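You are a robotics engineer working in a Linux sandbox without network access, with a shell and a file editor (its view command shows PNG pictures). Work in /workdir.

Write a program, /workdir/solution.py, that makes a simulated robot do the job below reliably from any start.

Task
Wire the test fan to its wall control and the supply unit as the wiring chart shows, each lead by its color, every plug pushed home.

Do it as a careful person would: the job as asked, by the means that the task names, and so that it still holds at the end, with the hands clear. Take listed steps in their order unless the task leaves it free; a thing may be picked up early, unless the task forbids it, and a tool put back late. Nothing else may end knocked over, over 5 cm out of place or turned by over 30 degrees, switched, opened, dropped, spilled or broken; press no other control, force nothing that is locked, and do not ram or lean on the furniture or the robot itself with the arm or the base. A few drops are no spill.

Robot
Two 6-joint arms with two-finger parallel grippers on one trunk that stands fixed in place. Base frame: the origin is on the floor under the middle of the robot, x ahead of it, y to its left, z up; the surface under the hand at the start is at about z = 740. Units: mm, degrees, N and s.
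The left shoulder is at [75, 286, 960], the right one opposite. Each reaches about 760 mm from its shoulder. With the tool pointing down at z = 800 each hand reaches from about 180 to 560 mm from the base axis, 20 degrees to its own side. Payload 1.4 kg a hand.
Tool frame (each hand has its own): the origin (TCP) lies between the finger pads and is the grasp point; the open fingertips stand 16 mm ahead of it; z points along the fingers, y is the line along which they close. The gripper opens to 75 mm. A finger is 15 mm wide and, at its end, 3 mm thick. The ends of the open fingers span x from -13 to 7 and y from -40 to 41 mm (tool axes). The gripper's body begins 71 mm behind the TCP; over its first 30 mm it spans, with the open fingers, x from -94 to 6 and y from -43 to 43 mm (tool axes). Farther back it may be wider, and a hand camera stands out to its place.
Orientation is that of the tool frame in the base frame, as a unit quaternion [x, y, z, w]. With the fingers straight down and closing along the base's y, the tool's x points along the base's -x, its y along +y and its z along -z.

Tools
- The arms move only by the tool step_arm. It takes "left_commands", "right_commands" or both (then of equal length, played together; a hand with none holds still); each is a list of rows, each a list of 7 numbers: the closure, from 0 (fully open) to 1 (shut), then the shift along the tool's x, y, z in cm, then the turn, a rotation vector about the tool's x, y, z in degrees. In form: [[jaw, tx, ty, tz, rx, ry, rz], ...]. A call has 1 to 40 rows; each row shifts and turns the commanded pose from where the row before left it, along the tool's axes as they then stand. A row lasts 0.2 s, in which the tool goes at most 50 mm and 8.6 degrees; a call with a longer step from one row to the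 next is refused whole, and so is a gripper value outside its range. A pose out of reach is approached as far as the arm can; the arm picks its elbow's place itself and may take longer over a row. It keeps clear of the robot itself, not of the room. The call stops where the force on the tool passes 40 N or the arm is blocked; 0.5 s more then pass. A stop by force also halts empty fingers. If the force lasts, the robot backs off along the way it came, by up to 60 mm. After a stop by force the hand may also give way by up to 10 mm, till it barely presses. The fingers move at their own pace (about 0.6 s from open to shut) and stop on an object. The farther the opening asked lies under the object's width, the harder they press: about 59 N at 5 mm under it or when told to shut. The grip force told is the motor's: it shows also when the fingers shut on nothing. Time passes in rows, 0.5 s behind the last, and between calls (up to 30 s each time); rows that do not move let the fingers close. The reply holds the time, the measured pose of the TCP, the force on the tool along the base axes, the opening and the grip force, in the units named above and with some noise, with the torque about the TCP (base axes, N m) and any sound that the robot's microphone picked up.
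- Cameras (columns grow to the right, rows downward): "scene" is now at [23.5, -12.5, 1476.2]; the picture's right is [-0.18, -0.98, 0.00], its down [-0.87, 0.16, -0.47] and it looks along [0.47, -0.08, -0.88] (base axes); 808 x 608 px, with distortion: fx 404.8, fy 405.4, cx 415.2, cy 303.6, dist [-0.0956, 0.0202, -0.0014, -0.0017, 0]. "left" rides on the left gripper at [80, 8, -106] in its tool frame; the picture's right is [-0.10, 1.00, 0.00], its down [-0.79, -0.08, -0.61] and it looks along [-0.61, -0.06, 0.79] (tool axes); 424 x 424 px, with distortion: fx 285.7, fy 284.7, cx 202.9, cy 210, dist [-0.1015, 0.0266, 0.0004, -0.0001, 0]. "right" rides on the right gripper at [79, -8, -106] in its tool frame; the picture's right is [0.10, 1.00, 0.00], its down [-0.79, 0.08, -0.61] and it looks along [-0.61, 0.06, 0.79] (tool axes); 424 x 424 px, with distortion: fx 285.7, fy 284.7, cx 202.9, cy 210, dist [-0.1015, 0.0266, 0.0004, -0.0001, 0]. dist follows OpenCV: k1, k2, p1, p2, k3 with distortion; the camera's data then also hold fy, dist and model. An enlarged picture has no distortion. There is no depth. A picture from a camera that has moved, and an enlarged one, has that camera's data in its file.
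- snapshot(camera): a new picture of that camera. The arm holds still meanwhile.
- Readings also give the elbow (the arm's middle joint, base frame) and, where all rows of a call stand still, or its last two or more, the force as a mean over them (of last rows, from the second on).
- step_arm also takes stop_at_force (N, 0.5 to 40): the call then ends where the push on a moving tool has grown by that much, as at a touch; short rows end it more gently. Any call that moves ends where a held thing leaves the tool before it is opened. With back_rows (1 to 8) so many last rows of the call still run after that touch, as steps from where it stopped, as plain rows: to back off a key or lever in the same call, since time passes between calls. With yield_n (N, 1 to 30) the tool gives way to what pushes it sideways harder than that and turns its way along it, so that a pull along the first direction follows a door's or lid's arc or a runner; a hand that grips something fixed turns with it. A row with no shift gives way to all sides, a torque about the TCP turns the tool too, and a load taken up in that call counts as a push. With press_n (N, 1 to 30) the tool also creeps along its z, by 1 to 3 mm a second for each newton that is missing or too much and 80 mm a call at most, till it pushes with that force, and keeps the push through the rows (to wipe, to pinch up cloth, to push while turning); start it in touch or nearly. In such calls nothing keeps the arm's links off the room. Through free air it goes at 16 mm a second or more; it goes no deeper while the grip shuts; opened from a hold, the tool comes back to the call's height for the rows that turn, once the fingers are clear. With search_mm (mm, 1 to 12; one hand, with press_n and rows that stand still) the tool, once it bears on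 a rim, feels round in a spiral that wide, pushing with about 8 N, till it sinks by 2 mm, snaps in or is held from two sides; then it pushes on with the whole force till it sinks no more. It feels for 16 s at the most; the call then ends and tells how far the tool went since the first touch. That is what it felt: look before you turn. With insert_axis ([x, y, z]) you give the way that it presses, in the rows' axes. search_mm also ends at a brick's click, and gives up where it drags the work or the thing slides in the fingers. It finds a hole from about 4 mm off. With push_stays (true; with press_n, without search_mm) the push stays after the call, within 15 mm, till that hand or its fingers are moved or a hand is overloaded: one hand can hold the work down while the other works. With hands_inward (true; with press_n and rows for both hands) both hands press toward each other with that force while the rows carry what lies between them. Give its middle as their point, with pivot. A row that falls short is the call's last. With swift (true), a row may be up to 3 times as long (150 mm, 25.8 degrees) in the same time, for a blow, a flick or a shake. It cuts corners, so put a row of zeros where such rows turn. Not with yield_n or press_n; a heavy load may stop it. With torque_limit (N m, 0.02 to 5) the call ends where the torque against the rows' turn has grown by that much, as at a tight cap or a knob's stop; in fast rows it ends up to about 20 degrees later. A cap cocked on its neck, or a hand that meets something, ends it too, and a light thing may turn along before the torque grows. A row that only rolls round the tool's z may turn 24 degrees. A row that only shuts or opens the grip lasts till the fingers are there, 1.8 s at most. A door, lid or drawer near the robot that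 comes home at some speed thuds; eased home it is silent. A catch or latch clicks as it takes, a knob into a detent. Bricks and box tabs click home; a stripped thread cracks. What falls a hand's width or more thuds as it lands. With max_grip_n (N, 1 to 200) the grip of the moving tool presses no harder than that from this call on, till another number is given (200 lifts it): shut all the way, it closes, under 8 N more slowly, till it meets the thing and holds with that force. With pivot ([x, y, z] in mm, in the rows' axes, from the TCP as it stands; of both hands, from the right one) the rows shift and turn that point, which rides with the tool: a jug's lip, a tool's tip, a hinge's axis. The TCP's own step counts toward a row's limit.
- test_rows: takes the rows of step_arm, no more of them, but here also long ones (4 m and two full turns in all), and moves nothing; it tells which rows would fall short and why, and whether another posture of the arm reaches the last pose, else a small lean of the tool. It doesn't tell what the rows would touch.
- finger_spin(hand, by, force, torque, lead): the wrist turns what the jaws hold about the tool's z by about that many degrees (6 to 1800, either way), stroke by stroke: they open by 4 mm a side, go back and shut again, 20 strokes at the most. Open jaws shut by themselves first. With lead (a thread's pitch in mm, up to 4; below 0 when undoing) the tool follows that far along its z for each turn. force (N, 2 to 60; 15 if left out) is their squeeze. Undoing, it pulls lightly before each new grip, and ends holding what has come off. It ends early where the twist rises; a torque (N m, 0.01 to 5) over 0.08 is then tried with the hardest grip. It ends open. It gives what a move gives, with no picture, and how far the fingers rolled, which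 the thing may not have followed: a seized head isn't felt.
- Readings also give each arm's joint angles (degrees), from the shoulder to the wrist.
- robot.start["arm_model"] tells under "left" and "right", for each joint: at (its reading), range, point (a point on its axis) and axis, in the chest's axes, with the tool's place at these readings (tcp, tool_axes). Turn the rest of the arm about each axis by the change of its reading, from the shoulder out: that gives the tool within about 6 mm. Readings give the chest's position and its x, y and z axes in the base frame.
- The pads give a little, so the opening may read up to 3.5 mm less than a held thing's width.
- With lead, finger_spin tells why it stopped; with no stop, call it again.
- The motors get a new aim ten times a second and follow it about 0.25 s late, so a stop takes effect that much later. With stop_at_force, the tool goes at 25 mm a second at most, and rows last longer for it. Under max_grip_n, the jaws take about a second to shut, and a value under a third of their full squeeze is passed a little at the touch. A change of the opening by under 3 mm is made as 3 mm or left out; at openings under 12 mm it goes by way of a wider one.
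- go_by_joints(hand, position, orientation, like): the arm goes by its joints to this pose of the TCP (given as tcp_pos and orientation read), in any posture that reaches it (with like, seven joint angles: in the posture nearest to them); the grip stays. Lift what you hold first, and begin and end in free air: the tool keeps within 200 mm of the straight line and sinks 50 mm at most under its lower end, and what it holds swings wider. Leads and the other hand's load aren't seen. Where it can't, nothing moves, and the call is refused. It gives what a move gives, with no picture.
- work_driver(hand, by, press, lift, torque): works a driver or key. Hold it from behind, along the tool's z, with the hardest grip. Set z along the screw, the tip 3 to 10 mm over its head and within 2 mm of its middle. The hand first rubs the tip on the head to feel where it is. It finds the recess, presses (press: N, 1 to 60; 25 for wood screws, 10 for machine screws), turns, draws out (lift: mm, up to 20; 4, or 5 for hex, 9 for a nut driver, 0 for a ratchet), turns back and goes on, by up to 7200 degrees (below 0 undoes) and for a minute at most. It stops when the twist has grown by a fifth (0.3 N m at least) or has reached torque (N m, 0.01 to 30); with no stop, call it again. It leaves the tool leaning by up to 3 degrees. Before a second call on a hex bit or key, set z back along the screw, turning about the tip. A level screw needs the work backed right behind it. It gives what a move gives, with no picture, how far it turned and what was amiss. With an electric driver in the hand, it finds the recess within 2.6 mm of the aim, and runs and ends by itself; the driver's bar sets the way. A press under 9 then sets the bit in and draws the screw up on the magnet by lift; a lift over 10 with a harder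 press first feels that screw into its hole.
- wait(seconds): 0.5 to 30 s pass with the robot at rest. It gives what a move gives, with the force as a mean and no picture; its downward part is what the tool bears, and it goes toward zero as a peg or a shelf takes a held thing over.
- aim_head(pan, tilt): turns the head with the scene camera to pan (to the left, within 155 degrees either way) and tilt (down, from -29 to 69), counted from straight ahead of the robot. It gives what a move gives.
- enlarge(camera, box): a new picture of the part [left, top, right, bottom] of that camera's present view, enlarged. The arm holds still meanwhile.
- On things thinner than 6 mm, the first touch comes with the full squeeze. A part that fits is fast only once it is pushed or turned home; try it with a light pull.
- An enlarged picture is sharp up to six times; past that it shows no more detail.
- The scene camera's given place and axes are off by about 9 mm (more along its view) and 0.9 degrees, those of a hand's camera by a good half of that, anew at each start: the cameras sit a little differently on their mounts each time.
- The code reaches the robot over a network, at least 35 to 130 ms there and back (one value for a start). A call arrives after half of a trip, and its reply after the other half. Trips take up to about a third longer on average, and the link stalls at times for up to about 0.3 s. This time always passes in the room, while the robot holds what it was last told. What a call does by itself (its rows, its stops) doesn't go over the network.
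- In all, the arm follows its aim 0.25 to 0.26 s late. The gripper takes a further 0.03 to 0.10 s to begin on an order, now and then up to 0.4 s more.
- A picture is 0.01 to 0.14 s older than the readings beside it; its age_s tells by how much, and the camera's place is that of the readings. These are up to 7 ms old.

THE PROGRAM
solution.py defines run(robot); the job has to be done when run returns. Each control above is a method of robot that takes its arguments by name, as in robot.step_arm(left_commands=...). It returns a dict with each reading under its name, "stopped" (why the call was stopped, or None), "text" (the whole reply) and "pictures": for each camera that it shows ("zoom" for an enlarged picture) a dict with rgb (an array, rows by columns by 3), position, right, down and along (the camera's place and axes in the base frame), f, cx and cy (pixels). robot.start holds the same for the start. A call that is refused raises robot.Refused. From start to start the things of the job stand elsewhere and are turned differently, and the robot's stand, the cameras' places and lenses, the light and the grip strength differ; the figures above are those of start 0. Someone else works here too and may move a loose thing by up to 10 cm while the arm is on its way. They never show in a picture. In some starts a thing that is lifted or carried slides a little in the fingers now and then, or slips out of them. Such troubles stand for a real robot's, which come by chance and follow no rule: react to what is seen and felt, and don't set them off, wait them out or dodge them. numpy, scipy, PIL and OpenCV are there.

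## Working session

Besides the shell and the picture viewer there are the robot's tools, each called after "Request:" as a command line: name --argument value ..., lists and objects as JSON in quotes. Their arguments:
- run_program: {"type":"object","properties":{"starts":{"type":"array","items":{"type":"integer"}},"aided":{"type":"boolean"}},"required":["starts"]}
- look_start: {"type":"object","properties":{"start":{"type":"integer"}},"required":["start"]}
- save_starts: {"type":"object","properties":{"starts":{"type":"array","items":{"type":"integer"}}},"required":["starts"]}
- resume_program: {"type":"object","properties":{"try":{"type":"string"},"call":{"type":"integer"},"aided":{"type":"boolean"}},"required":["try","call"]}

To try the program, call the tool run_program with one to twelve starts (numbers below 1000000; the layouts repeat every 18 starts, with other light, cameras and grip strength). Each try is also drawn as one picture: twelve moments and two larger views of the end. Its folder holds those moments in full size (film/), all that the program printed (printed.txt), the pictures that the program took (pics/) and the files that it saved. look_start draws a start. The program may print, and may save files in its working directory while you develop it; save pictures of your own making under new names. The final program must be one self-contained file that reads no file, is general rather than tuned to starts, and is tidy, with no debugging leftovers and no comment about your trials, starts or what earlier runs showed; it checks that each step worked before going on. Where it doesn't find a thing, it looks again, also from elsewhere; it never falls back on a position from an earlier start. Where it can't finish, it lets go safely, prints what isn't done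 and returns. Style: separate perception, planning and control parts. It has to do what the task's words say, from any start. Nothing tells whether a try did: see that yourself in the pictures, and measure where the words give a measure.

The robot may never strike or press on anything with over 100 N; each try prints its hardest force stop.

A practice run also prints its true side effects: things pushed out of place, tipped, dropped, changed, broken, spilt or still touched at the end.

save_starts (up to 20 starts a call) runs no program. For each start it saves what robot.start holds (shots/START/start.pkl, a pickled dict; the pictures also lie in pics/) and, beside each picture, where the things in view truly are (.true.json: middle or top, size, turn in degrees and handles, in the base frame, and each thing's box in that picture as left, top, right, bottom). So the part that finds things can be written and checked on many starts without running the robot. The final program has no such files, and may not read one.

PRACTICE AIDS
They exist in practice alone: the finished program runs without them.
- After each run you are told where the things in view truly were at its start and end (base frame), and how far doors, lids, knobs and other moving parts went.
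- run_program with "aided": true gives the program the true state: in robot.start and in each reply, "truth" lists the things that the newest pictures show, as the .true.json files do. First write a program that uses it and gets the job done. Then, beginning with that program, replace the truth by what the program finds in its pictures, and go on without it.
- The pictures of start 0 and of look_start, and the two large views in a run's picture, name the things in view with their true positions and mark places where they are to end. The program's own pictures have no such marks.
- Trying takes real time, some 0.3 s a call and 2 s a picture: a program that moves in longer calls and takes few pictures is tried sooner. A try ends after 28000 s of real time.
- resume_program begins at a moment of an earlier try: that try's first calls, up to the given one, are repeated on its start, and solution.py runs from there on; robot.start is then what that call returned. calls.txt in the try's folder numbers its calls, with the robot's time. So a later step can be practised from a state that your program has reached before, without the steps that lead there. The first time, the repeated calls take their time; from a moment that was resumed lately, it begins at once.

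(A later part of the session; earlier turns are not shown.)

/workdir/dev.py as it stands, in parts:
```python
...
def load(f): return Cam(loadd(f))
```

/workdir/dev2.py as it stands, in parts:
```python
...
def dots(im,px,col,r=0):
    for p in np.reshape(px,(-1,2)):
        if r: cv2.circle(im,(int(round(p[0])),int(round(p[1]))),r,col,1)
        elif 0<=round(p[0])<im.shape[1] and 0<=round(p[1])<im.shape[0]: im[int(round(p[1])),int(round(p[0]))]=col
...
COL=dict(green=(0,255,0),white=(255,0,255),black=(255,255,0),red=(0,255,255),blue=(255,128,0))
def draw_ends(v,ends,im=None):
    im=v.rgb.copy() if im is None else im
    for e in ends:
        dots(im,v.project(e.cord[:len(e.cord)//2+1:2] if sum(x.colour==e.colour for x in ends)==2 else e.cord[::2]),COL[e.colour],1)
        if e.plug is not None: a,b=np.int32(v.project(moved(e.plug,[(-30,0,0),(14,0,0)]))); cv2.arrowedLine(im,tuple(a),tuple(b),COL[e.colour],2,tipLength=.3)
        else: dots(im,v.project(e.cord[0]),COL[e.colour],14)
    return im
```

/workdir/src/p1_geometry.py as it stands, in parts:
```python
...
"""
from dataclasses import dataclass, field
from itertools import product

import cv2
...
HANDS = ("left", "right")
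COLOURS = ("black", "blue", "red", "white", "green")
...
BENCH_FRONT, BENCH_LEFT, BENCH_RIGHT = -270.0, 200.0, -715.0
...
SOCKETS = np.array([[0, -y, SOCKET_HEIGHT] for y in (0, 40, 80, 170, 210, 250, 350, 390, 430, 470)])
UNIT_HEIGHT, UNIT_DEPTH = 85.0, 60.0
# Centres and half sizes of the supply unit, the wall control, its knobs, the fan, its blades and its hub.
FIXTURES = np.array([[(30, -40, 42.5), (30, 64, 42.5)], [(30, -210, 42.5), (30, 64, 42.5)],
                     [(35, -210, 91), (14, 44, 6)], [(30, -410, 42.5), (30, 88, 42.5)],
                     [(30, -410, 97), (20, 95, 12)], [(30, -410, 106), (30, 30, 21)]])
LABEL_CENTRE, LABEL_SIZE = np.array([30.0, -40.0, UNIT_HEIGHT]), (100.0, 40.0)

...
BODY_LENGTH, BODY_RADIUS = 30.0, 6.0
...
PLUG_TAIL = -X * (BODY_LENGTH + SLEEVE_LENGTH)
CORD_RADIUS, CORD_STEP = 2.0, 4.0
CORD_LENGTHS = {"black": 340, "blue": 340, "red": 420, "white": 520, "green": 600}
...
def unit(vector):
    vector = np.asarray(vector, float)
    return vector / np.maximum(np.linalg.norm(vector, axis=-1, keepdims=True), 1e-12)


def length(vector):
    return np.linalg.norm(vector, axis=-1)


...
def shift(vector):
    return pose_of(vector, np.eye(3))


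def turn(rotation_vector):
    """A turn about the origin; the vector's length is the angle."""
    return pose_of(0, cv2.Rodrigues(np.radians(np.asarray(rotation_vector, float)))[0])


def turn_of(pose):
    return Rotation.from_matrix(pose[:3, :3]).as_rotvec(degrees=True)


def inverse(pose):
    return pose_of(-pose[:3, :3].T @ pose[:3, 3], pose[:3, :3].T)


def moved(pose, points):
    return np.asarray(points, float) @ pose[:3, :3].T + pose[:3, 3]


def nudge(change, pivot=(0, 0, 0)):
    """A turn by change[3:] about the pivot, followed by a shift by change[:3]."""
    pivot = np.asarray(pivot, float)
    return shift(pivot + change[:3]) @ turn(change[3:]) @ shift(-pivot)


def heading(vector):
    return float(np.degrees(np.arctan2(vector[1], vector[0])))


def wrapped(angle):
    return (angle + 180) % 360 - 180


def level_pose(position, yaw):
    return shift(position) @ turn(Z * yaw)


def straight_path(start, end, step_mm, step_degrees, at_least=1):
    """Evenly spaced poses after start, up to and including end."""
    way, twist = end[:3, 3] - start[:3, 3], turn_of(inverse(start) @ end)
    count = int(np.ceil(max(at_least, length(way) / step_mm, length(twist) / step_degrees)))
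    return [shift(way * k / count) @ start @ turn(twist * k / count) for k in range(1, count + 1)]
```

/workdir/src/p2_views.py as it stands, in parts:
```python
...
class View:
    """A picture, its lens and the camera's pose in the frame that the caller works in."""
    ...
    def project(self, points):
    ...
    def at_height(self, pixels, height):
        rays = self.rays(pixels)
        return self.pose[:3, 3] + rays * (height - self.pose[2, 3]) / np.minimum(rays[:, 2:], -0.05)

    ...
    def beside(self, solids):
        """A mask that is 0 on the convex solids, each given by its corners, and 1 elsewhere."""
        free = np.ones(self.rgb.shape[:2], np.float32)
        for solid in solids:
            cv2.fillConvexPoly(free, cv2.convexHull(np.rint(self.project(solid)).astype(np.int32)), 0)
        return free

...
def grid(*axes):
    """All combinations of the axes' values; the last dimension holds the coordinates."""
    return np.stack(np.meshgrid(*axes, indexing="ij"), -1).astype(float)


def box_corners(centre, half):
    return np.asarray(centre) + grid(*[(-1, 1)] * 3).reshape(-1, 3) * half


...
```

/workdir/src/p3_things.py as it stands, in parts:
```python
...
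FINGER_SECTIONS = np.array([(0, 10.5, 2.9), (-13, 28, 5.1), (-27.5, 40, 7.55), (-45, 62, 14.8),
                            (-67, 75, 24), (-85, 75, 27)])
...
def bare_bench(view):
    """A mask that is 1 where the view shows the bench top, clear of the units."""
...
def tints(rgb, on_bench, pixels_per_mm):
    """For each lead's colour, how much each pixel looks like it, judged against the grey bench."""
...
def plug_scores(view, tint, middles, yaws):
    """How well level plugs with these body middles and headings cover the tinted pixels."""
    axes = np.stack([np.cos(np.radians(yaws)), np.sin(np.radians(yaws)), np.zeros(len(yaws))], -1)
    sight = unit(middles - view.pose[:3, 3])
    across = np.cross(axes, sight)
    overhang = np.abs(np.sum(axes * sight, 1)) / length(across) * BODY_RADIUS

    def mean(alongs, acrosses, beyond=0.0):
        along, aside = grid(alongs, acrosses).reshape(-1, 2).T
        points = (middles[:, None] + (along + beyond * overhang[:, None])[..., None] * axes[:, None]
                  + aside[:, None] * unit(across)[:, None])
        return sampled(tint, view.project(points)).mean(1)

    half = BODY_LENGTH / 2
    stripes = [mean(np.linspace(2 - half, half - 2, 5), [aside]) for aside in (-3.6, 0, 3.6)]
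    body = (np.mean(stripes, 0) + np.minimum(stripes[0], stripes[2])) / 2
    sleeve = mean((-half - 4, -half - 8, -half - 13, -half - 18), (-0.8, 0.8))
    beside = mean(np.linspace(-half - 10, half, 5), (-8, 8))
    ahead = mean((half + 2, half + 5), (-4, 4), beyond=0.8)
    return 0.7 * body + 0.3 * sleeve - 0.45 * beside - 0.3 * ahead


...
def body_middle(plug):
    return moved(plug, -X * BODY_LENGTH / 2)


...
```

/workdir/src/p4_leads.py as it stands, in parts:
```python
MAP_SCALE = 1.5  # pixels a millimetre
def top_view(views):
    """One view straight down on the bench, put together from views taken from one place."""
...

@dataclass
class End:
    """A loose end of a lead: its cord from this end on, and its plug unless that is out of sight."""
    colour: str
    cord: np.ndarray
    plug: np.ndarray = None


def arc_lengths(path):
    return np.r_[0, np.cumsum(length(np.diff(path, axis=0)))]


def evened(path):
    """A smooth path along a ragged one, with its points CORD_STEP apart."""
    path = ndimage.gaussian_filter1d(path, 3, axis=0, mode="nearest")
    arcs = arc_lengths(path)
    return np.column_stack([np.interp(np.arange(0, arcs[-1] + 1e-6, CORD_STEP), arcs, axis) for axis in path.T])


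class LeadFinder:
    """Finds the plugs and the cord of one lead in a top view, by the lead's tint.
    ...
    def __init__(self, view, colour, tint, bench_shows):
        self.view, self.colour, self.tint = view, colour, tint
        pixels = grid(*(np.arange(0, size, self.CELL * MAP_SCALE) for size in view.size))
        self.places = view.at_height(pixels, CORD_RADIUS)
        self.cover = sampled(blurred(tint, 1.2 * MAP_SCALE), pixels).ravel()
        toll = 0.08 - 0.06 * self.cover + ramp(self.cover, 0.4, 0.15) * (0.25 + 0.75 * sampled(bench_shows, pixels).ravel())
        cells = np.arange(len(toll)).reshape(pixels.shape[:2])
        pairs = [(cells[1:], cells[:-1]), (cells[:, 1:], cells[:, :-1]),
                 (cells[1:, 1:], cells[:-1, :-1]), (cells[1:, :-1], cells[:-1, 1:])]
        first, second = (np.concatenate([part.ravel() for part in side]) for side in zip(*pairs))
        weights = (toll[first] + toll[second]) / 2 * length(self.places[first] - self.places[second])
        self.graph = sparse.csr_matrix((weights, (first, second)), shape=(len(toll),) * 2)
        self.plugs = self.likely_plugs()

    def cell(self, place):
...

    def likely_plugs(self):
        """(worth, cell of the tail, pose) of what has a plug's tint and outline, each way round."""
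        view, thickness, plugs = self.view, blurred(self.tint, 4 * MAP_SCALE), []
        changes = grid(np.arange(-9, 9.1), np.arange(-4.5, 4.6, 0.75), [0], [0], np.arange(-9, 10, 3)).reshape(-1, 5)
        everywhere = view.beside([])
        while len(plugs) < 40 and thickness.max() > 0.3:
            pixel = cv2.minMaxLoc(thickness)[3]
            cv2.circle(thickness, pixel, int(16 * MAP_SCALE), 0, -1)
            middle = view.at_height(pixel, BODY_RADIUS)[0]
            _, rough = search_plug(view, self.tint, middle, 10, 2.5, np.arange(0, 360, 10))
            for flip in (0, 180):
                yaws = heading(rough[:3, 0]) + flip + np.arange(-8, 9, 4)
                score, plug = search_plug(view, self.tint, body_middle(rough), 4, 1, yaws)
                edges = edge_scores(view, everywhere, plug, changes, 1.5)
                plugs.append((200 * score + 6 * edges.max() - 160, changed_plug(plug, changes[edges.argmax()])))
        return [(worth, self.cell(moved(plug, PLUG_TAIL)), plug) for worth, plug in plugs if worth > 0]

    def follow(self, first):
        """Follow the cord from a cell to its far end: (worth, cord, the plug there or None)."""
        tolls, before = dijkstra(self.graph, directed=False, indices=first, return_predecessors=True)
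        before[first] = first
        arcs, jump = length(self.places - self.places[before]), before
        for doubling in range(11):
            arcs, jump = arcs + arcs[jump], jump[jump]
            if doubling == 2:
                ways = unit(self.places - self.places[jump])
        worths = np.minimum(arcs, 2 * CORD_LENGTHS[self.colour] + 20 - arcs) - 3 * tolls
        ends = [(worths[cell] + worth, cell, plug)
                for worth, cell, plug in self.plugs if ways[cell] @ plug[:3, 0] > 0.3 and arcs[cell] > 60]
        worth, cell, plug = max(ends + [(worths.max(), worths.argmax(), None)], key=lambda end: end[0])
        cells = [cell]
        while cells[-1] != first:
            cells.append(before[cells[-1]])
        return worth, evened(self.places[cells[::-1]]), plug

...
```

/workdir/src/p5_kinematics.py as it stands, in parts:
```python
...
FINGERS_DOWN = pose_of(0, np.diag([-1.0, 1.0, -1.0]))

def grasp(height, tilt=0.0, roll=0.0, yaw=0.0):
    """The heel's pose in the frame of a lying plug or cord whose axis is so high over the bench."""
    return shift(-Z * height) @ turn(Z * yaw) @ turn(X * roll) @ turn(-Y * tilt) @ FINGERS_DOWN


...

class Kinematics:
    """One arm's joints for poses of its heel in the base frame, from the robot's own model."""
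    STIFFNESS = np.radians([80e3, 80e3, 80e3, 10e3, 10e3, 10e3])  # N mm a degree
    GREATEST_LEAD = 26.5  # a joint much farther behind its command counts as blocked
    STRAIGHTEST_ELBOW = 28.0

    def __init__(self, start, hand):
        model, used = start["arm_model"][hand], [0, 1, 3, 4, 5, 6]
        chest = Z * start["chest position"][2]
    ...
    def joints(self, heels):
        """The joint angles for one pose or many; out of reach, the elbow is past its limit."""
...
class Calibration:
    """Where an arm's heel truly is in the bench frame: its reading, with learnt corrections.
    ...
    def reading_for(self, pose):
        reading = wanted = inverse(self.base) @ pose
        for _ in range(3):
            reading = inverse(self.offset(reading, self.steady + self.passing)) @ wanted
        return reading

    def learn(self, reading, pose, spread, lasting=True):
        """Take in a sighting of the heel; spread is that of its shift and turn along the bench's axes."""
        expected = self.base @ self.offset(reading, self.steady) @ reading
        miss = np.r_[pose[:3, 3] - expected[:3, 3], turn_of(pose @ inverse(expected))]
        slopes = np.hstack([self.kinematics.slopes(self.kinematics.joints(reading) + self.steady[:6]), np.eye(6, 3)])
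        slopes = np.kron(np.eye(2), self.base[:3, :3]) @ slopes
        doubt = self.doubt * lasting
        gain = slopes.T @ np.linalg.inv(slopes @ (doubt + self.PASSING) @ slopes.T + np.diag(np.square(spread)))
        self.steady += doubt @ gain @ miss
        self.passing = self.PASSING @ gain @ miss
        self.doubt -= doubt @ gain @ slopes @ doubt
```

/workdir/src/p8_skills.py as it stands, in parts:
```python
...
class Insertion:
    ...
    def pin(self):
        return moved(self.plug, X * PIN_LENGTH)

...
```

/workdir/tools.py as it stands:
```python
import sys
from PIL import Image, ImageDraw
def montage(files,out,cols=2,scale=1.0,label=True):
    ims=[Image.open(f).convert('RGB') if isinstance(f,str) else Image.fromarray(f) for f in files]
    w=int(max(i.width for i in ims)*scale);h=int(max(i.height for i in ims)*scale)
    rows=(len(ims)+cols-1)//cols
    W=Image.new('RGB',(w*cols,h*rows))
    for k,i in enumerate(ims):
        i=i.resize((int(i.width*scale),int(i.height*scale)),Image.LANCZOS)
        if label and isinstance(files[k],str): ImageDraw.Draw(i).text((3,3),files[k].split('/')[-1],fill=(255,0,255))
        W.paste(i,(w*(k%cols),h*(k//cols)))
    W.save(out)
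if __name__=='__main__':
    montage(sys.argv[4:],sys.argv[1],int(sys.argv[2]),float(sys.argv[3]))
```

```bash
cd /workdir && python3 - <<'EOF'
p='/workdir/src/p5_kinematics.py'; s=open(p).read()
old=s[s.index('def grasp('):s.index('class Kinematics')]
new='''def grasp(radius, opening, tilt=0.0, roll=0.0):
    """The heel's pose in the frame of a lying plug or cord, with the lower fingertip on the bench."""
    depth = (radius - (opening / 2 + FINGER_SECTIONS[0, 2]) * abs(np.sin(np.radians(roll)))) / np.cos(np.radians(roll))
    return turn(X * roll) @ shift(-Z * depth) @ turn(-Y * tilt) @ FINGERS_DOWN


PLUG_OPENING, CORD_OPENING, RELEASE_OPENING = 24.0, 17.0, 19.0
# To plug in, the hand leans back from the pin far enough to keep its fingers and body off the units.
PLUG_GRASP = shift(-X * 24.0) @ grasp(BODY_RADIUS, PLUG_OPENING, tilt=40.0)
HOVER = shift((-10, 0, 55))
STAND_OFF = shift((-45, 0, 45))
PARKED = np.array([0.0, -45, 105, 35, 90, 0])


def seat(socket, roll):
    """The pose of a plug that is home in this socket, rolled about its pin."""
    return shift(SOCKETS[socket]) @ turn(X * roll)


'''
s=s.replace(old,new)
s=s.replace('''    def learn(self''','''    def joints_for(self, poses):
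        return self.kinematics.joints(shift(-self.steady[6:]) @ inverse(self.base) @ poses) - self.steady[:6]

    def pose_at(self, joints):
        return self.base @ shift(self.steady[6:]) @ self.kinematics.chain(joints + self.steady[:6])[0]

    def joint_path(self, start, end):
        """Poses after start, up to end, along which every joint turns evenly."""
        first, last = self.joints_for(start), self.joints_for(end)
        count = int(max(np.abs(last - first).max() / 5, length(turn_of(inverse(start) @ end)) / 6)) + 2
        return [self.pose_at(joints) for joints in np.linspace(first, last, count)[1:-1]] + [end]

    def learn(self''')
open(p,'w').write(s)
p='/workdir/src/p1_geometry.py'; s=open(p).read()
old=s[s.index('def heading'):s.index('def straight_path')]
new='''def heading(vector):
    return np.degrees(np.arctan2(vector[..., 1], vector[..., 0]))


def wrapped(angle):
    return (angle + 180) % 360 - 180


def level_way(yaw):
    return np.stack([np.cos(np.radians(yaw)), np.sin(np.radians(yaw)), np.zeros(np.shape(yaw))], -1)


def level_pose(position, yaw):
    """The upright pose, or poses, at these positions and with these headings."""
    pose = np.zeros(np.shape(yaw) + (4, 4)) + np.eye(4)
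    pose[..., :3, 0], pose[..., :3, 1], pose[..., :3, 3] = level_way(yaw), level_way(yaw + 90), position
    return pose


def over(value, limit=0.0):
    """By how much a value passes a limit."""
    return np.maximum(value - limit, 0)


'''
s=s.replace(old,new); s=s.replace("from dataclasses import dataclass, field\n","from collections import Counter\nfrom dataclasses import dataclass\n"); open(p,'w').write(s)
p='/workdir/src/p3_things.py'; s=open(p).read()
s=s.replace("    axes = np.stack([np.cos(np.radians(yaws)), np.sin(np.radians(yaws)), np.zeros(len(yaws))], -1)\n    sight = unit(middles - view.pose[:3, 3])\n","    axes, sight = level_way(yaws), unit(middles - view.pose[:3, 3])\n")
open(p,'w').write(s)

p='/workdir/src/p4_leads.py'; s=open(p).read()
old=s[s.index('@dataclass\nclass End'):s.index('def arc_lengths')]
new='''@dataclass
class Lead:
    """A lead as it lies: its cord, and at each end the plug (None if unseen) or the socket it sits in."""
    colour: str
    cord: np.ndarray
    plugs: tuple = (None, None)
    sockets: tuple = (None, None)

    @property
    def loose(self):
        return [end for end in (0, 1) if self.sockets[end] is None]

    @property
    def marks(self):
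        """Points all over what of it lies on the bench."""
        body = grid(np.arange(-1, -BODY_LENGTH, -CORD_STEP), (-3.5, 3.5), [0]).reshape(-1, 3)
        return np.concatenate([self.cord] + [moved(plug, body) for plug in self.plugs if plug is not None])


'''
s=s.replace(old,new)
s=s[:s.index('    def follow')]+'''    def follow(self, first, last=None):
        """Follow the cord from a cell to another or else to its far end: (worth, cord, the plug there)."""
        tolls, before = dijkstra(self.graph, directed=False, indices=first, return_predecessors=True)
        before[first] = first
        worth, cell, plug = self.far_end(tolls, before) if last is None else (0, last, None)
        cells = [cell]
        while cells[-1] != first:
            cells.append(before[cells[-1]])
        return worth, evened(self.places[cells[::-1]]), plug

    def far_end(self, tolls, before):
        """Of all ways from one cell, the end of that which is most like the whole cord: (worth, cell, plug)."""
        arcs, jump = length(self.places - self.places[before]), before
        for doubling in range(11):
            arcs, jump = arcs + arcs[jump], jump[jump]
            if doubling == 2:
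                ways = unit(self.places - self.places[jump])
        worths = np.minimum(arcs, 2 * CORD_LENGTHS[self.colour] + 30 - arcs) - 3 * tolls
        ends = [(worths[cell] + worth, cell, plug) for worth, cell, plug in self.plugs
                if ways[cell] @ plug[:3, 0] > 0.3 and arcs[cell] > 60]
        return max(ends + [(worths.max(), worths.argmax(), None)], key=lambda end: end[0])

    def find(self, sockets):
        """The lead, which sits in these sockets; None if it doesn't show."""
        tails = [self.cell(self.view.at_height(self.view.project(SOCKETS[socket] + PLUG_TAIL), CORD_RADIUS))
                 for socket in sockets]
        if tails:
            _, cord, plug = self.follow(*tails)
            return Lead(self.colour, cord, (None, plug), (*sockets, None)[:2]) if len(cord) > 15 else None
        seeds = [cell for _, cell, _ in sorted(self.plugs, key=lambda plug: -plug[0])[:3]] or [self.cover.argmax()]
        _, cord, _ = max(map(self.follow, seeds), key=lambda way: way[0])
        _, cord, first = self.follow(self.cell(cord[-1]))
        _, cord, last = self.follow(self.cell(cord[-1]))
        return Lead(self.colour, cord, (first, last)) if len(cord) > 30 else None


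def find_leads(view, unhidden, filled):
    """The leads in a top view; filled gives the colour in each socket that holds a plug."""
    bare = bare_bench(view) * unhidden * view.rgb.any(2)
    shades, leads = tints(view.rgb, bare > 0.5, MAP_SCALE), []
    for colour in COLOURS:
        others = np.max([shades[other] for other in COLOURS if other != colour], 0)
        finder = LeadFinder(view, colour, shades[colour] * bare, bare * (1 - others))
        leads.append(finder.find([socket for socket in filled if filled[socket] == colour]))
    return [lead for lead in leads if lead is not None]


'''
s=s.replace("        self.plugs = self.likely_plugs()\n","").replace("    def likely_plugs(self):","    @cached_property\n    def plugs(self):")
open(p,'w').write(s)
p='/workdir/src/p1_geometry.py'; s=open(p).read()
s=s.replace("from itertools import product\n","from functools import cached_property\nfrom itertools import islice, product\n"); open(p,'w').write(s)
EOF
cat > src/p6_planner.py <<'EOF'
def hand_outline(opening):
    """Points on the outside of the fingers, the gripper's body, the camera and the wrist, in the heel frame."""
    heights = np.linspace(0, 85, 9)
    reaches, thicknesses = (np.interp(heights, -FINGER_SECTIONS[:, 0], sizes) for sizes in FINGER_SECTIONS.T[1:])
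    fingers = [(-share * reach, side * (opening / 2 + thick), -height) for height, reach, thick
               in zip(heights, reaches, thicknesses) for share in (0, 0.5, 1) for side in (1, -1)]
    return np.concatenate([fingers, grid((-100, -50, 0), (-43, 0, 43), (-87, -117)).reshape(-1, 3),
                           box_corners((78, 0, -126), (16, 22, 16)), box_corners((-50, 0, -200), (40, 40, 55))])


class Room:
    """What the hands keep clear of: the units, plugs in their sockets, the chart, the wall and the robot's plate."""
    SPARE_ANGLE = 7.0

    def __init__(self, base, filled):
        plugs = [(SOCKETS[socket] - X * 25, (25, BODY_RADIUS, BODY_RADIUS)) for socket in filled]
        self.base, self.boxes = base, np.array([*FIXTURES, CHART_SPACE, WALL_SPACE, *plugs])

    def clearance(self, heels, opening):
        """The room that the hand has to spare at these poses; the farther from the fingertips, the more it needs."""
        outline = hand_outline(opening)
        points = np.float32(outline @ np.swapaxes(heels[..., :3, :3], -1, -2) + heels[..., None, :3, 3])
        gaps = (np.abs(moved(inverse(self.base), points) - ROBOT_PLATE[0]) - ROBOT_PLATE[1]).max(-1)
        x, y, z = np.moveaxis(points, -1, 0)
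        for (cx, cy, cz), (hx, hy, hz) in self.boxes:
            gaps = np.minimum(gaps, np.maximum(np.maximum(abs(x - cx) - hx, abs(y - cy) - hy), abs(z - cz) - hz))
        return (gaps - 2 - 0.05 * length(outline)).min(-1)

    def shortfall(self, arm, heels, opening):
        """How far these poses are from being both in the arm's reach and clear, in degrees and mm; 0 if they are."""
        heels = np.asarray(heels)
        return over(self.SPARE_ANGLE, arm.kinematics.leeway(arm.joints_for(heels))) + over(-self.clearance(heels, opening))

    def route(self, arm, start, end, carrying=False):
        """Poses that lead from start to end as freely as may be, and their worst shortfall.

        A carried lead is taken along a straight line, or else close to one.
        """
        routes = []
        for lift in (0, 60):
            first, last = shift(Z * lift) @ start, shift(Z * lift) @ end
            for straight in (carrying, not carrying):
                middle = straight_path(first, last, 20, 6) if straight else arm.joint_path(first, last)
                poses = [first, *middle, end] if lift else middle
                places = np.array(poses)[:, :3, 3]
                detour = np.max(length(places - first[:3, 3]) + length(places - last[:3, 3])) - length((last - first)[:3, 3])
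                jumps = np.abs(np.diff(arm.joints_for(np.array([start, *poses])), axis=0)).max()
                worst = self.shortfall(arm, poses, PLUG_OPENING).max() + over(jumps, 25) + carrying * over(detour, 60 + lift)
                routes.append((poses, worst))
                if worst == 0:
                    return routes[-1]
        return min(routes, key=lambda route: route[1])


@dataclass
class PlugIn:
    """Take a lying plug and push it into its socket."""
    hand: str
    colour: str
    plug: np.ndarray
    socket: int
    roll: float

    @property
    def stations(self):
        taken, home = self.plug @ PLUG_GRASP, seat(self.socket, self.roll) @ PLUG_GRASP
        return [(HOVER @ taken, taken), (STAND_OFF @ home, home)]


@dataclass
class PushHome:
    """Take hold of a plug that stands out of its socket by a gap, and push it home."""
    hand: str
    colour: str
    gap: float
    socket: int
    roll: float

    @property
    def stations(self):
        home = seat(self.socket, self.roll) @ PLUG_GRASP
        return [(STAND_OFF @ home, home)]


@dataclass
class Relay:
    """Take a lead by its cord or a plug and lay that part down elsewhere, to get at its plugs."""
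    hand: str
    colour: str
    taken: np.ndarray
    laid: np.ndarray
    opening: float

    @property
    def stations(self):
        return [(HOVER @ pose, pose) for pose in (self.taken, self.laid)]


class Chain:
    """A lead as a chain of links that drag on the bench and bend only so far; its end links are the plugs."""
    LINK, SHARPEST_BEND = 24.0, 22.0

    def __init__(self, lead):
        cord, unseen = lead.cord, [end for end in lead.loose if lead.plugs[end] is None]
        hidden = over(CORD_LENGTHS[lead.colour], arc_lengths(cord)[-1]) / max(len(unseen), 1)
        ways = [unit(part[0] - part[5]) if plug is None else plug[:3, 0] for part, plug in zip((cord, cord[::-1]), lead.plugs)]
        cord = np.array([cord[0] + (0 in unseen) * hidden * ways[0], *cord, cord[-1] + (1 in unseen) * hidden * ways[1]])
        arcs = arc_lengths(cord)
        nodes = np.column_stack([np.interp(np.linspace(0, arcs[-1], int(arcs[-1] / self.LINK) + 2), arcs, axis) for axis in cord.T])
        self.nodes = np.array([nodes[0] - PLUG_TAIL[0] * ways[0], *nodes, nodes[-1] - PLUG_TAIL[0] * ways[1]])

    @staticmethod
    def plug(nodes, end):
        front, tail = (nodes[..., -1, :], nodes[..., -2, :]) if end else (nodes[..., 0, :], nodes[..., 1, :])
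        return level_pose(front * (1, 1, 0) + Z * BODY_RADIUS, heading(front - tail))

    def dragged(self, link, ways, yaws):
        """The nodes after a link has been moved by each of these ways and turns."""
        nodes, links = np.tile(self.nodes, (len(ways), 1, 1)), np.diff(self.nodes, axis=0)
        bends = np.maximum(np.abs(wrapped(np.diff(heading(links)))), self.SHARPEST_BEND)
        for share in np.linspace(0, 1, 13)[1:]:
            middle = self.nodes[link] + links[link] / 2 + share * ways
            half = level_way(heading(links[link]) + share * yaws) * length(links[link]) / 2
            nodes[:, link], nodes[:, link + 1] = middle - half, middle + half
            for step, leaders in ((1, range(link + 1, len(links))), (-1, range(link, 0, -1))):
                for k in leaders:
                    before = heading(nodes[:, k] - nodes[:, k - step])
                    bend = np.clip(wrapped(heading(nodes[:, k + step] - nodes[:, k]) - before), -bends[k - 1], bends[k - 1])
                    nodes[:, k + step] = nodes[:, k] + level_way(before + bend) * length(links[min(k, k + step)])
        return nodes


class Planner:
    """Chooses the next action from how the leads lie. Costs are in rough millimetres of trouble."""
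    WANTED_PUSH = 30.0

    def __init__(self, room, arms, wiring, leads, gaps, tried):
        self.room, self.arms, self.wiring = room, arms, wiring
        self.leads, self.gaps, self.tried = leads, gaps, tried
        self.best_rolls = {}

    def rolls(self, hand, socket):
        """(cost, roll), best first, for pushing at a socket; rolled, the soft wrist joints share the load."""
        if (hand, socket) not in self.best_rolls:
            arm, options = self.arms[hand], []
            room = Room(self.room.base, set(self.gaps) - {socket})
            for roll in range(-60, 61, 10):
                home = seat(socket, roll) @ PLUG_GRASP
                lead = arm.kinematics.lead(arm.reading_for(home), arm.base[0, :3], inverse(PLUG_GRASP)[:3, 3])
                push = min(self.WANTED_PUSH, Kinematics.GREATEST_LEAD / np.abs(lead).max())
                poses = np.array([shift(-X * 9) @ home, shift(-X * 36) @ home, STAND_OFF @ home])
                leeway = arm.kinematics.leeway(np.array([*arm.joints_for(poses), arm.joints_for(home) + push * lead])).min()
                if leeway > Room.SPARE_ANGLE and room.clearance(poses, RELEASE_OPENING).min() > 0:
                    cost = 3 * (self.WANTED_PUSH - push) + abs(roll) / 6 + over(20, leeway) / 2
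                    options.append((cost + 15 * self.tried[hand, socket, np.sign(roll)], roll))
            self.best_rolls[hand, socket] = sorted(options)
        return self.best_rolls[hand, socket]

    def crowding(self, colour, poses, opening, xs):
        """How closely other leads lie to where the fingers come down beside these level poses."""
        others = [lead.marks * (1, 1, 0) for lead in self.leads if lead.colour != colour]
        spots = grid(xs, (-opening / 2 - 1, 0, opening / 2 + 1), [0]).reshape(-1, 3)
        spots = (spots @ np.swapaxes(poses[..., :3, :3], -1, -2) + poses[..., None, :3, 3]) * (1, 1, 0)
        return 6 * over(9, cKDTree(np.concatenate(others + [[Z * 1e3]])).query(spots)[0].min(-1))

    def plug_crowding(self, colour, plugs):
        return self.crowding(colour, plugs, PLUG_OPENING, (-28, -21, -14)) + self.crowding(colour, plugs, 0, (-7, 0, 7)) / 3

    def taking_shortfall(self, hand, plugs):
        heels = plugs @ PLUG_GRASP
        arm = self.arms[hand]
        return np.maximum(self.room.shortfall(arm, heels, PLUG_OPENING) + over(BENCH_FRONT + 10, heels[..., 0, 3])
                          + over(heels[..., 1, 3], BENCH_LEFT - 25),
                          over(Room.SPARE_ANGLE, arm.kinematics.leeway(arm.joints_for(HOVER @ heels))))

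    def pairings(self, lead, nodes):
        """(cost, {end: socket}) of the ways to give a lead's loose ends their sockets; crossing it over costs."""
        free = [socket for socket, colour in enumerate(self.wiring) if colour == lead.colour and socket not in self.gaps]
        ends = sorted(lead.loose, key=lambda end: -nodes[-end, 1])
        crossing = length(SOCKETS[free[0]] - SOCKETS[free[-1]]) / 4
        return [(0, dict(zip(ends, free))), (crossing, dict(zip(ends, free[::-1])))][:len(free)]

    def awkwardness(self, lead, nodes, crowded, doubts=(np.eye(4),)):
        """The cost of plugging in a lead that lies in each of these ways, its plugs off by the doubts."""
        taking, crowding = {}, 0
        for end in lead.loose:
            plugs = Chain.plug(nodes, end)[:, None] @ np.array(doubts)
            crowding += crowded * self.plug_crowding(lead.colour, plugs).mean(1)
            for hand in self.arms:
                shortfall = self.taking_shortfall(hand, plugs)
                taking[end, hand] = (60 * (shortfall > 0) + 2 * shortfall).mean(1)
        costs = [cost + sum(np.min([taking[end, hand] + (self.rolls(hand, socket) + [(1e3,)])[0][0] for hand in self.arms], 0)
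                            for end, socket in pairs.items())
                 for cost, pairs in self.pairings(lead, Chain(lead).nodes)]
        return np.min(costs, 0) + crowding

    def plug_ins(self, lead):
        """(cost, crowding, action) for each way to plug in an end of this lead as it lies."""
        nodes = Chain(lead).nodes
        for cost, pairs in self.pairings(lead, nodes):
            ways = {end: [(self.rolls(hand, socket)[0][0], hand) for hand in self.arms if self.rolls(hand, socket)
                          and lead.plugs[end] is not None and self.taking_shortfall(hand, lead.plugs[end]) == 0]
                    for end, socket in pairs.items()}
            for end, socket in pairs.items():
                later = sum(min(ways[other] + [(60,)])[0] for other in pairs if other != end)
                for _, hand in ways[end]:
                    crowding = self.plug_crowding(lead.colour, lead.plugs[end])
                    for now, roll in self.rolls(hand, socket)[:2]:
                        yield (cost + now + later + crowding + length(nodes[-end] - SOCKETS[socket]) / 40, crowding,
                               PlugIn(hand, lead.colour, lead.plugs[end], socket, roll))

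    def holds(self, lead, chain):
        """(cost, link, hand, heel, opening) of the best hold of each hand on each link that shows."""
        links, seen = np.diff(chain.nodes, axis=0), cKDTree(lead.cord)
        for link, way in enumerate(links):
            away = {0: link, 1: len(links) - 1 - link}
            end = min(lead.loose, key=away.get)
            distance, nearest = seen.query(chain.nodes[link] + way / 2)
            if away[end] == 0 and lead.plugs[end] is not None:
                spot, radius, opening, rolls = body_middle(lead.plugs[end]), BODY_RADIUS, PLUG_OPENING, range(-24, 25, 8)
            elif distance < CORD_STEP and (away[1 - end] > 4 or len(lead.loose) == 2):
                spot, radius, opening, rolls = lead.cord[nearest], CORD_RADIUS, CORD_OPENING, range(-12, 13, 6)
            else:
                continue
            frame = level_pose(spot, heading(way))
            leans = list(product((0, 180), (0, 15, 30), rolls))
            heels = np.array([frame @ turn(Z * flip) @ shift(-X * 5) @ grasp(radius, opening, tilt, roll)
                              for flip, tilt, roll in leans])
            cost = self.crowding(lead.colour, frame, opening, (-8, 0, 8)) + 2 * away[end] + 5 * (away[end] > 0)
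            for hand, arm in self.arms.items():
                shortfalls = self.room.shortfall(arm, [heels, HOVER @ heels], opening).max(0)
                costs = cost + 1e3 * (shortfalls > 0) + [(tilt + 2 * abs(roll)) / (2 + radius) for _, tilt, roll in leans]
                costs += over(35, arm.kinematics.leeway(arm.joints_for(heels))) / 3
                if costs.min() < 1e3:
                    yield costs.min(), link, hand, heels[costs.argmin()], opening

    def mess(self, lead, nodes):
        """The cost of a lead's lying near an edge or the units, over other plugs, or taut from its socket."""
        x, y, _ = np.moveaxis(nodes, -1, 0)
        cost = 3 * (over(BENCH_FRONT + 20, x) + over(y, BENCH_LEFT - 10) + over(BENCH_RIGHT + 30, y)).max(1) + over(x, -20).max(1) / 2
        for plug in (plug for other in self.leads if other is not lead for plug in other.plugs if plug is not None):
            cost += 1.5 * over(24, length(nodes - body_middle(plug)).min(1))
        return cost

    def relays(self, lead, crowded):
        """The ways, best first, to lay a lead so that its plugs are easier to take."""
        chain, options = Chain(lead), []
        now = self.awkwardness(lead, chain.nodes[None], crowded)[0] + self.mess(lead, chain.nodes[None])[0]
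        now += 80 * sum(lead.plugs[end] is None for end in lead.loose)
        doubts = [nudge(np.r_[0, side * 6, 0, 0, 0, yaw], PLUG_TAIL) for side, yaw in ((1, 8), (-1, -8))]
        moves = grid(np.arange(-125, 126, 25), np.arange(-150, 151, 50), [0], (-50, -25, 0, 25, 50)).reshape(-1, 4)
        holds = sorted(self.holds(lead, chain), key=lambda hold: hold[0])
        halves = [[hold for hold in holds if (2 * hold[1] < len(chain.nodes) - 1) == half][:4] for half in (True, False)]
        for cost, link, hand, heel, opening in halves[0] + halves[1]:
            pivot = chain.nodes[link:link + 2].mean(0)
            laid = level_pose(pivot + moves[:, :3], moves[:, 3]) @ shift(-pivot) @ heel
            usable = self.room.shortfall(self.arms[hand], [laid, HOVER @ laid], opening + 10).max(0) == 0
            usable &= (laid[:, 0, 3] > BENCH_FRONT + 25) & (length(moves) > 0)
            if lead.sockets[0] is not None:
                usable &= length(laid[:, :3, 3] - chain.nodes[1]) < max(link * Chain.LINK - 70, length(pivot - chain.nodes[1]))
            if usable.any():
                ways, yaws = moves[usable, :3], moves[usable, 3]
                nodes = chain.dragged(link, ways, yaws)
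                after = self.awkwardness(lead, nodes, crowded, doubts) + self.mess(lead, nodes)
                costs = after + cost + length(ways) / 12 + np.abs(yaws) / 5
                options += [(costs[k], Relay(hand, lead.colour, heel, laid[usable][k], opening))
                            for k in np.argsort(costs)[:2] if after[k] < now - 10]
        return [relay for _, relay in sorted(options, key=lambda option: option[0])]

    def actions(self):
        """All sensible actions, best first.

        Plugs that can't be taken are freed while the bench is still open. Then the short leads go in
        before the long ones, whose cords would lie across their plugs.
        """
        loose = [lead for lead in self.leads if lead.loose]
        for socket, gap in self.gaps.items():
            options = sorted((cost, hand, roll) for hand in self.arms for cost, roll in self.rolls(hand, socket)[:2] if gap)
            if self.tried[PushHome, socket] < 4:
                yield from (PushHome(hand, self.wiring[socket], gap, socket, roll) for _, hand, roll in options)
        for lead in loose:
            stuck = self.awkwardness(lead, Chain(lead).nodes[None], 0)[0] > 55
            if (stuck or any(lead.plugs[end] is None for end in lead.loose)) and self.tried[Relay, lead.colour] < 3:
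                yield from self.relays(lead, 0.4)[:6]
        options = [(cost + 15 * COLOURS.index(lead.colour) + 20 * self.tried[PlugIn, action.socket] + 10 * len(lead.loose),
                    crowding, lead, action) for lead in loose for cost, crowding, action in self.plug_ins(lead)]
        for rank, (_, crowding, lead, action) in enumerate(sorted(options, key=lambda option: option[0])):
            if rank == 0 and crowding + 20 * self.tried[PlugIn, action.socket] > 35 and self.tried[Relay, lead.colour] < 6:
                yield from self.relays(lead, 1)[:4]
            yield action
        for lead in loose:
            if self.tried[Relay, lead.colour] < 10:
                yield from self.relays(lead, 1)[:6]

    def whole_route(self, action):
        """The hand's poses all through an action, from where it is parked; None if there is no clear way."""
        arm = self.arms[action.hand]
        poses = [arm.pose_at(PARKED)]
        for number, (above, there) in enumerate(action.stations):
            way, worst = self.room.route(arm, poses[-1], above, carrying=number > 0)
            if worst > 3:
                return None
            poses += [*way, there, above]
        return poses


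EOF
python3 - <<'EOF'
p='/workdir/src/p1_geometry.py'; s=open(p).read()
s=s.replace("LABEL_CENTRE, LABEL_SIZE =","""CHART_SPACE, WALL_SPACE = [(250, -250, 140), (130, 450, 140)], [(0, -1020, 0), (2000, 300, 2000)]
ROBOT_PLATE = np.array([(0, 0, 912), (157, 393, 8)])  # in the base frame
LABEL_CENTRE, LABEL_SIZE =""")
s=s.replace("UNIT_HEIGHT, UNIT_DEPTH = 85.0, 60.0\n",'WIRING = ("green", "white", "black", "black", "red", "blue", "blue", "white", "red", "green")\nUNIT_HEIGHT, UNIT_DEPTH = 85.0, 60.0\n')
open(p,'w').write(s)
s=open('/workdir/dev2.py').read()
s=s[:s.index('def draw_ends')]+'''def draw_leads(v,leads,im=None):
    im=v.rgb.copy() if im is None else im
    for l in leads:
        dots(im,v.project(l.cord[::2]),COL[l.colour],1)
        for e in l.loose:
            if l.plugs[e] is not None: a,b=np.int32(v.project(moved(l.plugs[e],[(-30,0,0),(14,0,0)]))); cv2.arrowedLine(im,tuple(a),tuple(b),COL[l.colour],2,tipLength=.3)
            else: dots(im,v.project(l.cord[-e]),COL[l.colour],14)
    return im
def describe(a):
    n=type(a).__name__
    if n=='Relay': return '%s %s %s at %s op %d lean %s by %s yaw %.0f'%(n,a.hand,a.colour,a.taken[:2,3].round(),a.opening,np.degrees(np.arcsin(a.taken[2,:2])).round(),(a.laid-a.taken)[:2,3].round(),turn_of(a.laid@inverse(a.taken))[2])
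    return '%s %s %s ->%d roll %d'%(n,a.hand,a.colour,a.socket,a.roll)+(' from %s %.0f'%(a.plug[:2,3].round(),heading(a.plug[:3,0])) if n=='PlugIn' else '')
'''
open('/workdir/dev2.py','w').write(s)
EOF
cat > exp/t_leads.py <<'EOF'
exec(open('/workdir/dev2.py').read())
ims=[]; out={}
for d in sorted(glob.glob('/workdir/runs/013_*')):
    S=pickle.load(open(d+'/survey.pkl','rb')); t=time.time(); v=top_view([View(p,S['pose']) for p in S['pics']])
    un=v.beside([moved(S['base'],box_corners(*ROBOT_PLATE))]+[moved(S['base']@S['heels'][h],box_corners((80,0,-126),(25,30,25))) for h in HANDS])
    leads=find_leads(v,un,{}); n=int(d[-2:])-18; out[n]=(S['base'],[(l.colour,l.cord,l.plugs) for l in leads])
    print(n,'%.1fs'%(time.time()-t),[(int(arc_lengths(l.cord)[-1]),sum(p is not None for p in l.plugs)) for l in leads])
    im=draw_leads(v,leads); im[un<.5]//=2; ims.append(im)
pickle.dump(out,open('/workdir/exp/ends013.pkl','wb'))
montage([ims[i] for i in(4,)],'/workdir/pics/m.png',1,.6)
EOF
cat > exp/t_plan.py <<'EOF'
exec(open('/workdir/dev2.py').read())
E=pickle.load(open('/workdir/exp/ends013.pkl','rb'))
for n in map(int,sys.argv[1:]) if sys.argv[1:] else E:
    b,Ls=E[n]; st=pickle.load(open(f'/workdir/shots/{n}/start.pkl','rb')); ib=inverse(b); b=inverse(level_pose((*ib[:2,3],740),heading(ib[:3,0])))
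    arms={h:Calibration(Kinematics(st,h)) for h in HANDS}
    for a in arms.values(): a.base=b
    leads=[Lead(*l) for l in Ls]; P=Planner(Room(b,[]),arms,WIRING,leads,{},Counter()); t=time.time()
    print('==',n,[(l.colour,int(P.awkwardness(l,Chain(l).nodes[None],0)[0]),[int(P.plug_crowding(l.colour,p)) for p in l.plugs if p is not None]) for l in leads])
    for l in leads:
        if P.awkwardness(l,Chain(l).nodes[None],0)[0]>55:
            r=P.relays(l,.4); print('   ',l.colour,[[int(np.ceil(P.taking_shortfall(h,Chain.plug(Chain(l).nodes,e)))) for h in HANDS] for e in(0,1)],r and (describe(r[0]),P.whole_route(r[0]) is not None))
        else:
            o=sorted(P.plug_ins(l),key=lambda o:o[0]); seen={}
            for c,cr,a in o: seen.setdefault(a.socket,a)
            bad=[describe(a) for a in seen.values() if P.whole_route(a) is None]
            if bad: print('    NO ROUTE',bad)
    print('    %.1fs'%(time.time()-t),{h[0]:[P.rolls(h,k)[0][1] if P.rolls(h,k) else None for k in range(10)] for h in HANDS})
EOF
python3 exp/t_leads.py; python3 exp/t_plan.py
```

```text
0 5.3s [(339, 2), (339, 2), (419, 2), (515, 2), (595, 2)]
1 5.3s [(335, 2), (339, 2), (403, 1), (515, 2), (599, 2)]
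2 5.0s [(339, 2), (339, 2), (419, 2), (519, 2), (595, 2)]
3 4.9s [(339, 2), (335, 2), (419, 2), (523, 2), (599, 2)]
4 5.1s [(339, 2), (339, 2), (419, 2), (499, 1), (583, 1)]
6 5.0s [(339, 2), (343, 2), (427, 2), (519, 2), (595, 2)]
9 5.2s [(339, 2), (343, 2), (415, 2), (519, 2), (599, 2)]
11 5.3s [(339, 2), (335, 2), (419, 2), (515, 2), (595, 2)]
12 5.7s [(335, 2), (339, 2), (419, 2), (519, 2), (595, 2)]
13 5.4s [(335, 2), (335, 2), (419, 2), (515, 2), (599, 2)]
15 5.3s [(339, 2), (339, 2), (419, 2), (515, 2), (599, 2)]
16 5.1s [(339, 2), (339, 2), (419, 2), (519, 2), (595, 2)]
== 0 [('black', 6, [0, 0]), ('blue', 138, [46, 0]), ('red', 18, [50, 0]), ('white', 8, [0, 0]), ('green', 10, [0, 0])]
    blue [[34, 55], [25, 0]] ('Relay right blue at [ -89. -238.] op 17 lean [0. 0.] by [-75. -50.] yaw -0', True)
    1.0s {'l': [40, 40, 30, 20, 0, 0, -30, -40, -60, None], 'r': [10, 0, -10, -30, -40, -40, -50, -50, -50, 50]}
== 1 [('black', 3, [0, 42]), ('blue', 111, [0, 0]), ('red', 137, [0]), ('white', 10, [0, 0]), ('green', 11, [0, 0])]
    blue [[44, 0], [37, 20]] ('Relay left blue at [-131.  -18.] op 24 lean [0. 0.] by [-10. 150.] yaw -50', True)
    red [[0, 42], [34, 82]] ('Relay right red at [-193. -207.] op 17 lean [0. 0.] by [  50. -150.] yaw 0', True)
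    1.3s {'l': [50, 40, 40, 20, 20, 0, -10, -20, -30, -50], 'r': [20, 10, 0, -20, -20, -30, -40, -50, -50, -50]}
== 2 [('black', 11, [30, 59]), ('blue', 201, [0, 0]), ('red', 87, [0, 0]), ('white', 13, [0, 0]), ('green', 17, [0, 0])]
    blue [[11, 120], [28, 98]] ('Relay left blue at [ -25. -116.] op 17 lean [-15.  12.] by [-129.  147.] yaw 50', True)
    red [[10, 22], [0, 81]] ('Relay left red at [-97.  24.] op 17 lean [0. 0.] by [-27. -50.] yaw 25', True)
    1.3s {'l': [50, 50, -50, 40, 40, 30, 10, 0, -10, -20], 'r': [50, 40, 30, 0, 0, -20, -30, -40, -40, -50]}
== 3 [('black', 129, [0, 0]), ('blue', 190, [0, 0]), ('red', 8, [0, 0]), ('white', 8, [0, 0]), ('green', 82, [0, 0])]
    black [[30, 0], [54, 32]] ('Relay right black at [ -34. -469.] op 17 lean [ 0. -6.] by [ -25. -100.] yaw -0', True)
    blue [[24, 47], [9, 52]] ('Relay left blue at [ -43. -211.] op 17 lean [0. 6.] by [-125.  -50.] yaw -0', True)
    green [[3, 24], [35, 0]] ('Relay right green at [-108. -586.] op 24 lean [0. 0.] by [-25.  50.] yaw -0', True)
    1.7s {'l': [50, 50, -50, 40, 40, 30, 10, 0, -10, -20], 'r': [50, 40, 30, 0, 0, -10, -30, -40, -40, -50]}
== 4 [('black', 178, [0, 0]), ('blue', 213, [0, 0]), ('red', 88, [0, 6]), ('white', 277, [0]), ('green', 10, [45])]
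    black [[145, 21], [149, 10]] ('Relay right black at [ -94. -507.] op 17 lean [0. 0.] by [ 3. 51.] yaw 50', True)
    blue [[133, 8], [159, 37]] ('Relay right blue at [ -26. -322.] op 17 lean [  0. -12.] by [-50.   0.] yaw -0', True)
    red [[45, 0], [81, 11]] ('Relay right red at [-158. -447.] op 17 lean [0. 0.] by [-23.   1.] yaw 25', True)
    white [[79, 31], [83, 45]] ('Relay right white at [-156. -283.] op 17 lean [0. 0.] by [ -44. -100.] yaw 50', True)
    1.9s {'l': [None, None, None, None, None, None, None, None, None, None], 'r': [10, 0, 0, 0, 0, 0, -30, -40, -40, -50]}
== 6 [('black', 244, [0, 0]), ('blue', 97, [0, 43]), ('red', 111, [34, 0]), ('white', 131, [0, 0]), ('green', 18, [0, 0])]
    black [[22, 18], [41, 54]] ('Relay right black at [ -80. -508.] op 24 lean [0. 0.] by [ 7. 51.] yaw 25', True)
    blue [[16, 116], [0, 57]] ('Relay left blue at [-25.  87.] op 24 lean [0. 0.] by [ 0. 50.] yaw -0', True)
    red [[35, 21], [8, 0]] ('Relay left red at [-141.  -33.] op 24 lean [0. 0.] by [-20. -51.] yaw -25', True)
    white [[78, 29], [0, 53]] ('Relay left white at [-104.  -50.] op 17 lean [0. 0.] by [ -25. -150.] yaw -0', True)
    2.0s {'l': [50, 50, -50, 40, 40, 30, 10, 0, -10, -20], 'r': [50, 40, 30, 0, 0, -20, -40, -40, -50, -50]}
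== 9 [('black', 115, [0, 43]), ('blue', 185, [46, 31]), ('red', 197, [41, 0]), ('white', 13, [0, 0]), ('green', 11, [0, 0])]
    black [[150, 21], [87, 0]] ('Relay right black at [ -10. -544.] op 24 lean [0. 8.] by [-50.   0.] yaw -0', True)
    blue [[125, 21], [69, 5]] ('Relay right blue at [ -47. -264.] op 17 lean [-15.   0.] by [-125.  150.] yaw -0', True)
    red [[78, 21], [12, 56]] ('Relay left red at [-71. 122.] op 24 lean [0. 0.] by [   0. -100.] yaw -0', True)
    1.6s {'l': [-50, 40, 40, -40, 0, -10, -40, -50, None, None], 'r': [20, 30, 40, 50, -40, -50, -50, -50, -50, 50]}
== 11 [('black', 195, [13, 53]), ('blue', 269, [0, 19]), ('red', 10, [0, 30]), ('white', 12, [0, 0]), ('green', 106, [0, 0])]
    black [[41, 11], [22, 23]] ('Relay right black at [ -28. -481.] op 24 lean [ 0. 16.] by [-48. -48.] yaw 25', True)
    blue [[35, 60], [54, 34]] ('Relay left blue at [ -46. -128.] op 17 lean [ 0. 12.] by [-25. -50.] yaw -0', True)
    green [[0, 85], [38, 15]] ('Relay right green at [-132. -558.] op 24 lean [0. 0.] by [ 25. 100.] yaw -0', True)
    1.7s {'l': [50, 50, -50, 40, 40, 30, -30, -20, -20, -30], 'r': [60, 50, 40, 10, 0, 40, -40, -40, -50, -50]}
== 12 [('black', 212, [0, 0]), ('blue', 82, [0, 0]), ('red', 10, [0, 0]), ('white', 11, [0, 16]), ('green', 15, [0, 0])]
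    black [[14, 33], [26, 75]] ('Relay right black at [ -27. -340.] op 17 lean [-15. -12.] by [-52.  51.] yaw -25', True)
    blue [[26, 6], [22, 0]] ('Relay right blue at [ -52. -464.] op 24 lean [0. 0.] by [-100.  -50.] yaw -0', True)
    1.2s {'l': [50, -50, 50, 40, 30, 20, 0, -10, -30, -40], 'r': [40, 20, 10, -10, -20, -30, -40, -50, -50, -50]}
== 13 [('black', 10, [0, 50]), ('blue', 86, [0, 0]), ('red', 6, [0, 62]), ('white', 8, [0, 16]), ('green', 11, [0, 0])]
    blue [[11, 42], [0, 20]] ('Relay left blue at [-34. -66.] op 17 lean [0. 6.] by [-25. -50.] yaw -0', True)
    0.9s {'l': [50, 50, 50, 40, 30, 30, 0, 0, -10, -20], 'r': [40, 30, 20, 0, 0, -10, -30, -40, -40, -50]}
== 15 [('black', 4, [0, 64]), ('blue', 168, [0, 0]), ('red', 199, [0, 48]), ('white', 75, [0, 0]), ('green', 16, [0, 0])]
    blue [[4, 75], [19, 56]] ('Relay left blue at [-1. 67.] op 17 lean [0. 0.] by [-73. -50.] yaw 25', True)
    red [[59, 11], [56, 23]] ('Relay right red at [ -43. -394.] op 17 lean [ 0. -6.] by [-25. 100.] yaw -0', True)
    white [[2, 8], [0, 0]] ('Relay left white at [-142.  107.] op 24 lean [0. 0.] by [-25.   0.] yaw -0', True)
    1.7s {'l': [50, 40, 40, 30, 20, 0, -20, -30, -40, -50], 'r': [20, 10, 0, -20, -30, -40, -50, -50, -50, -50]}
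== 16 [('black', 111, [21, 0]), ('blue', 108, [0, 0]), ('red', 14, [0, 0]), ('white', 14, [0, 0]), ('green', 95, [0, 0])]
    black [[45, 0], [97, 22]] ('Relay right black at [  -5. -518.] op 17 lean [ 0. 12.] by [-23. -50.] yaw -25', True)
    blue [[21, 21], [0, 86]] ('Relay left blue at [-65.  67.] op 24 lean [0. 0.] by [-122.  100.] yaw -50', True)
    green [[10, 24], [47, 0]] ('Relay right green at [-147. -597.] op 24 lean [0. 0.] by [-50.  50.] yaw -0', True)
    1.6s {'l': [50, 50, -50, 40, 40, 30, 0, -10, -20, -30], 'r': [60, 40, 30, 20, 30, -20, -40, -40, -50, -50]}
```

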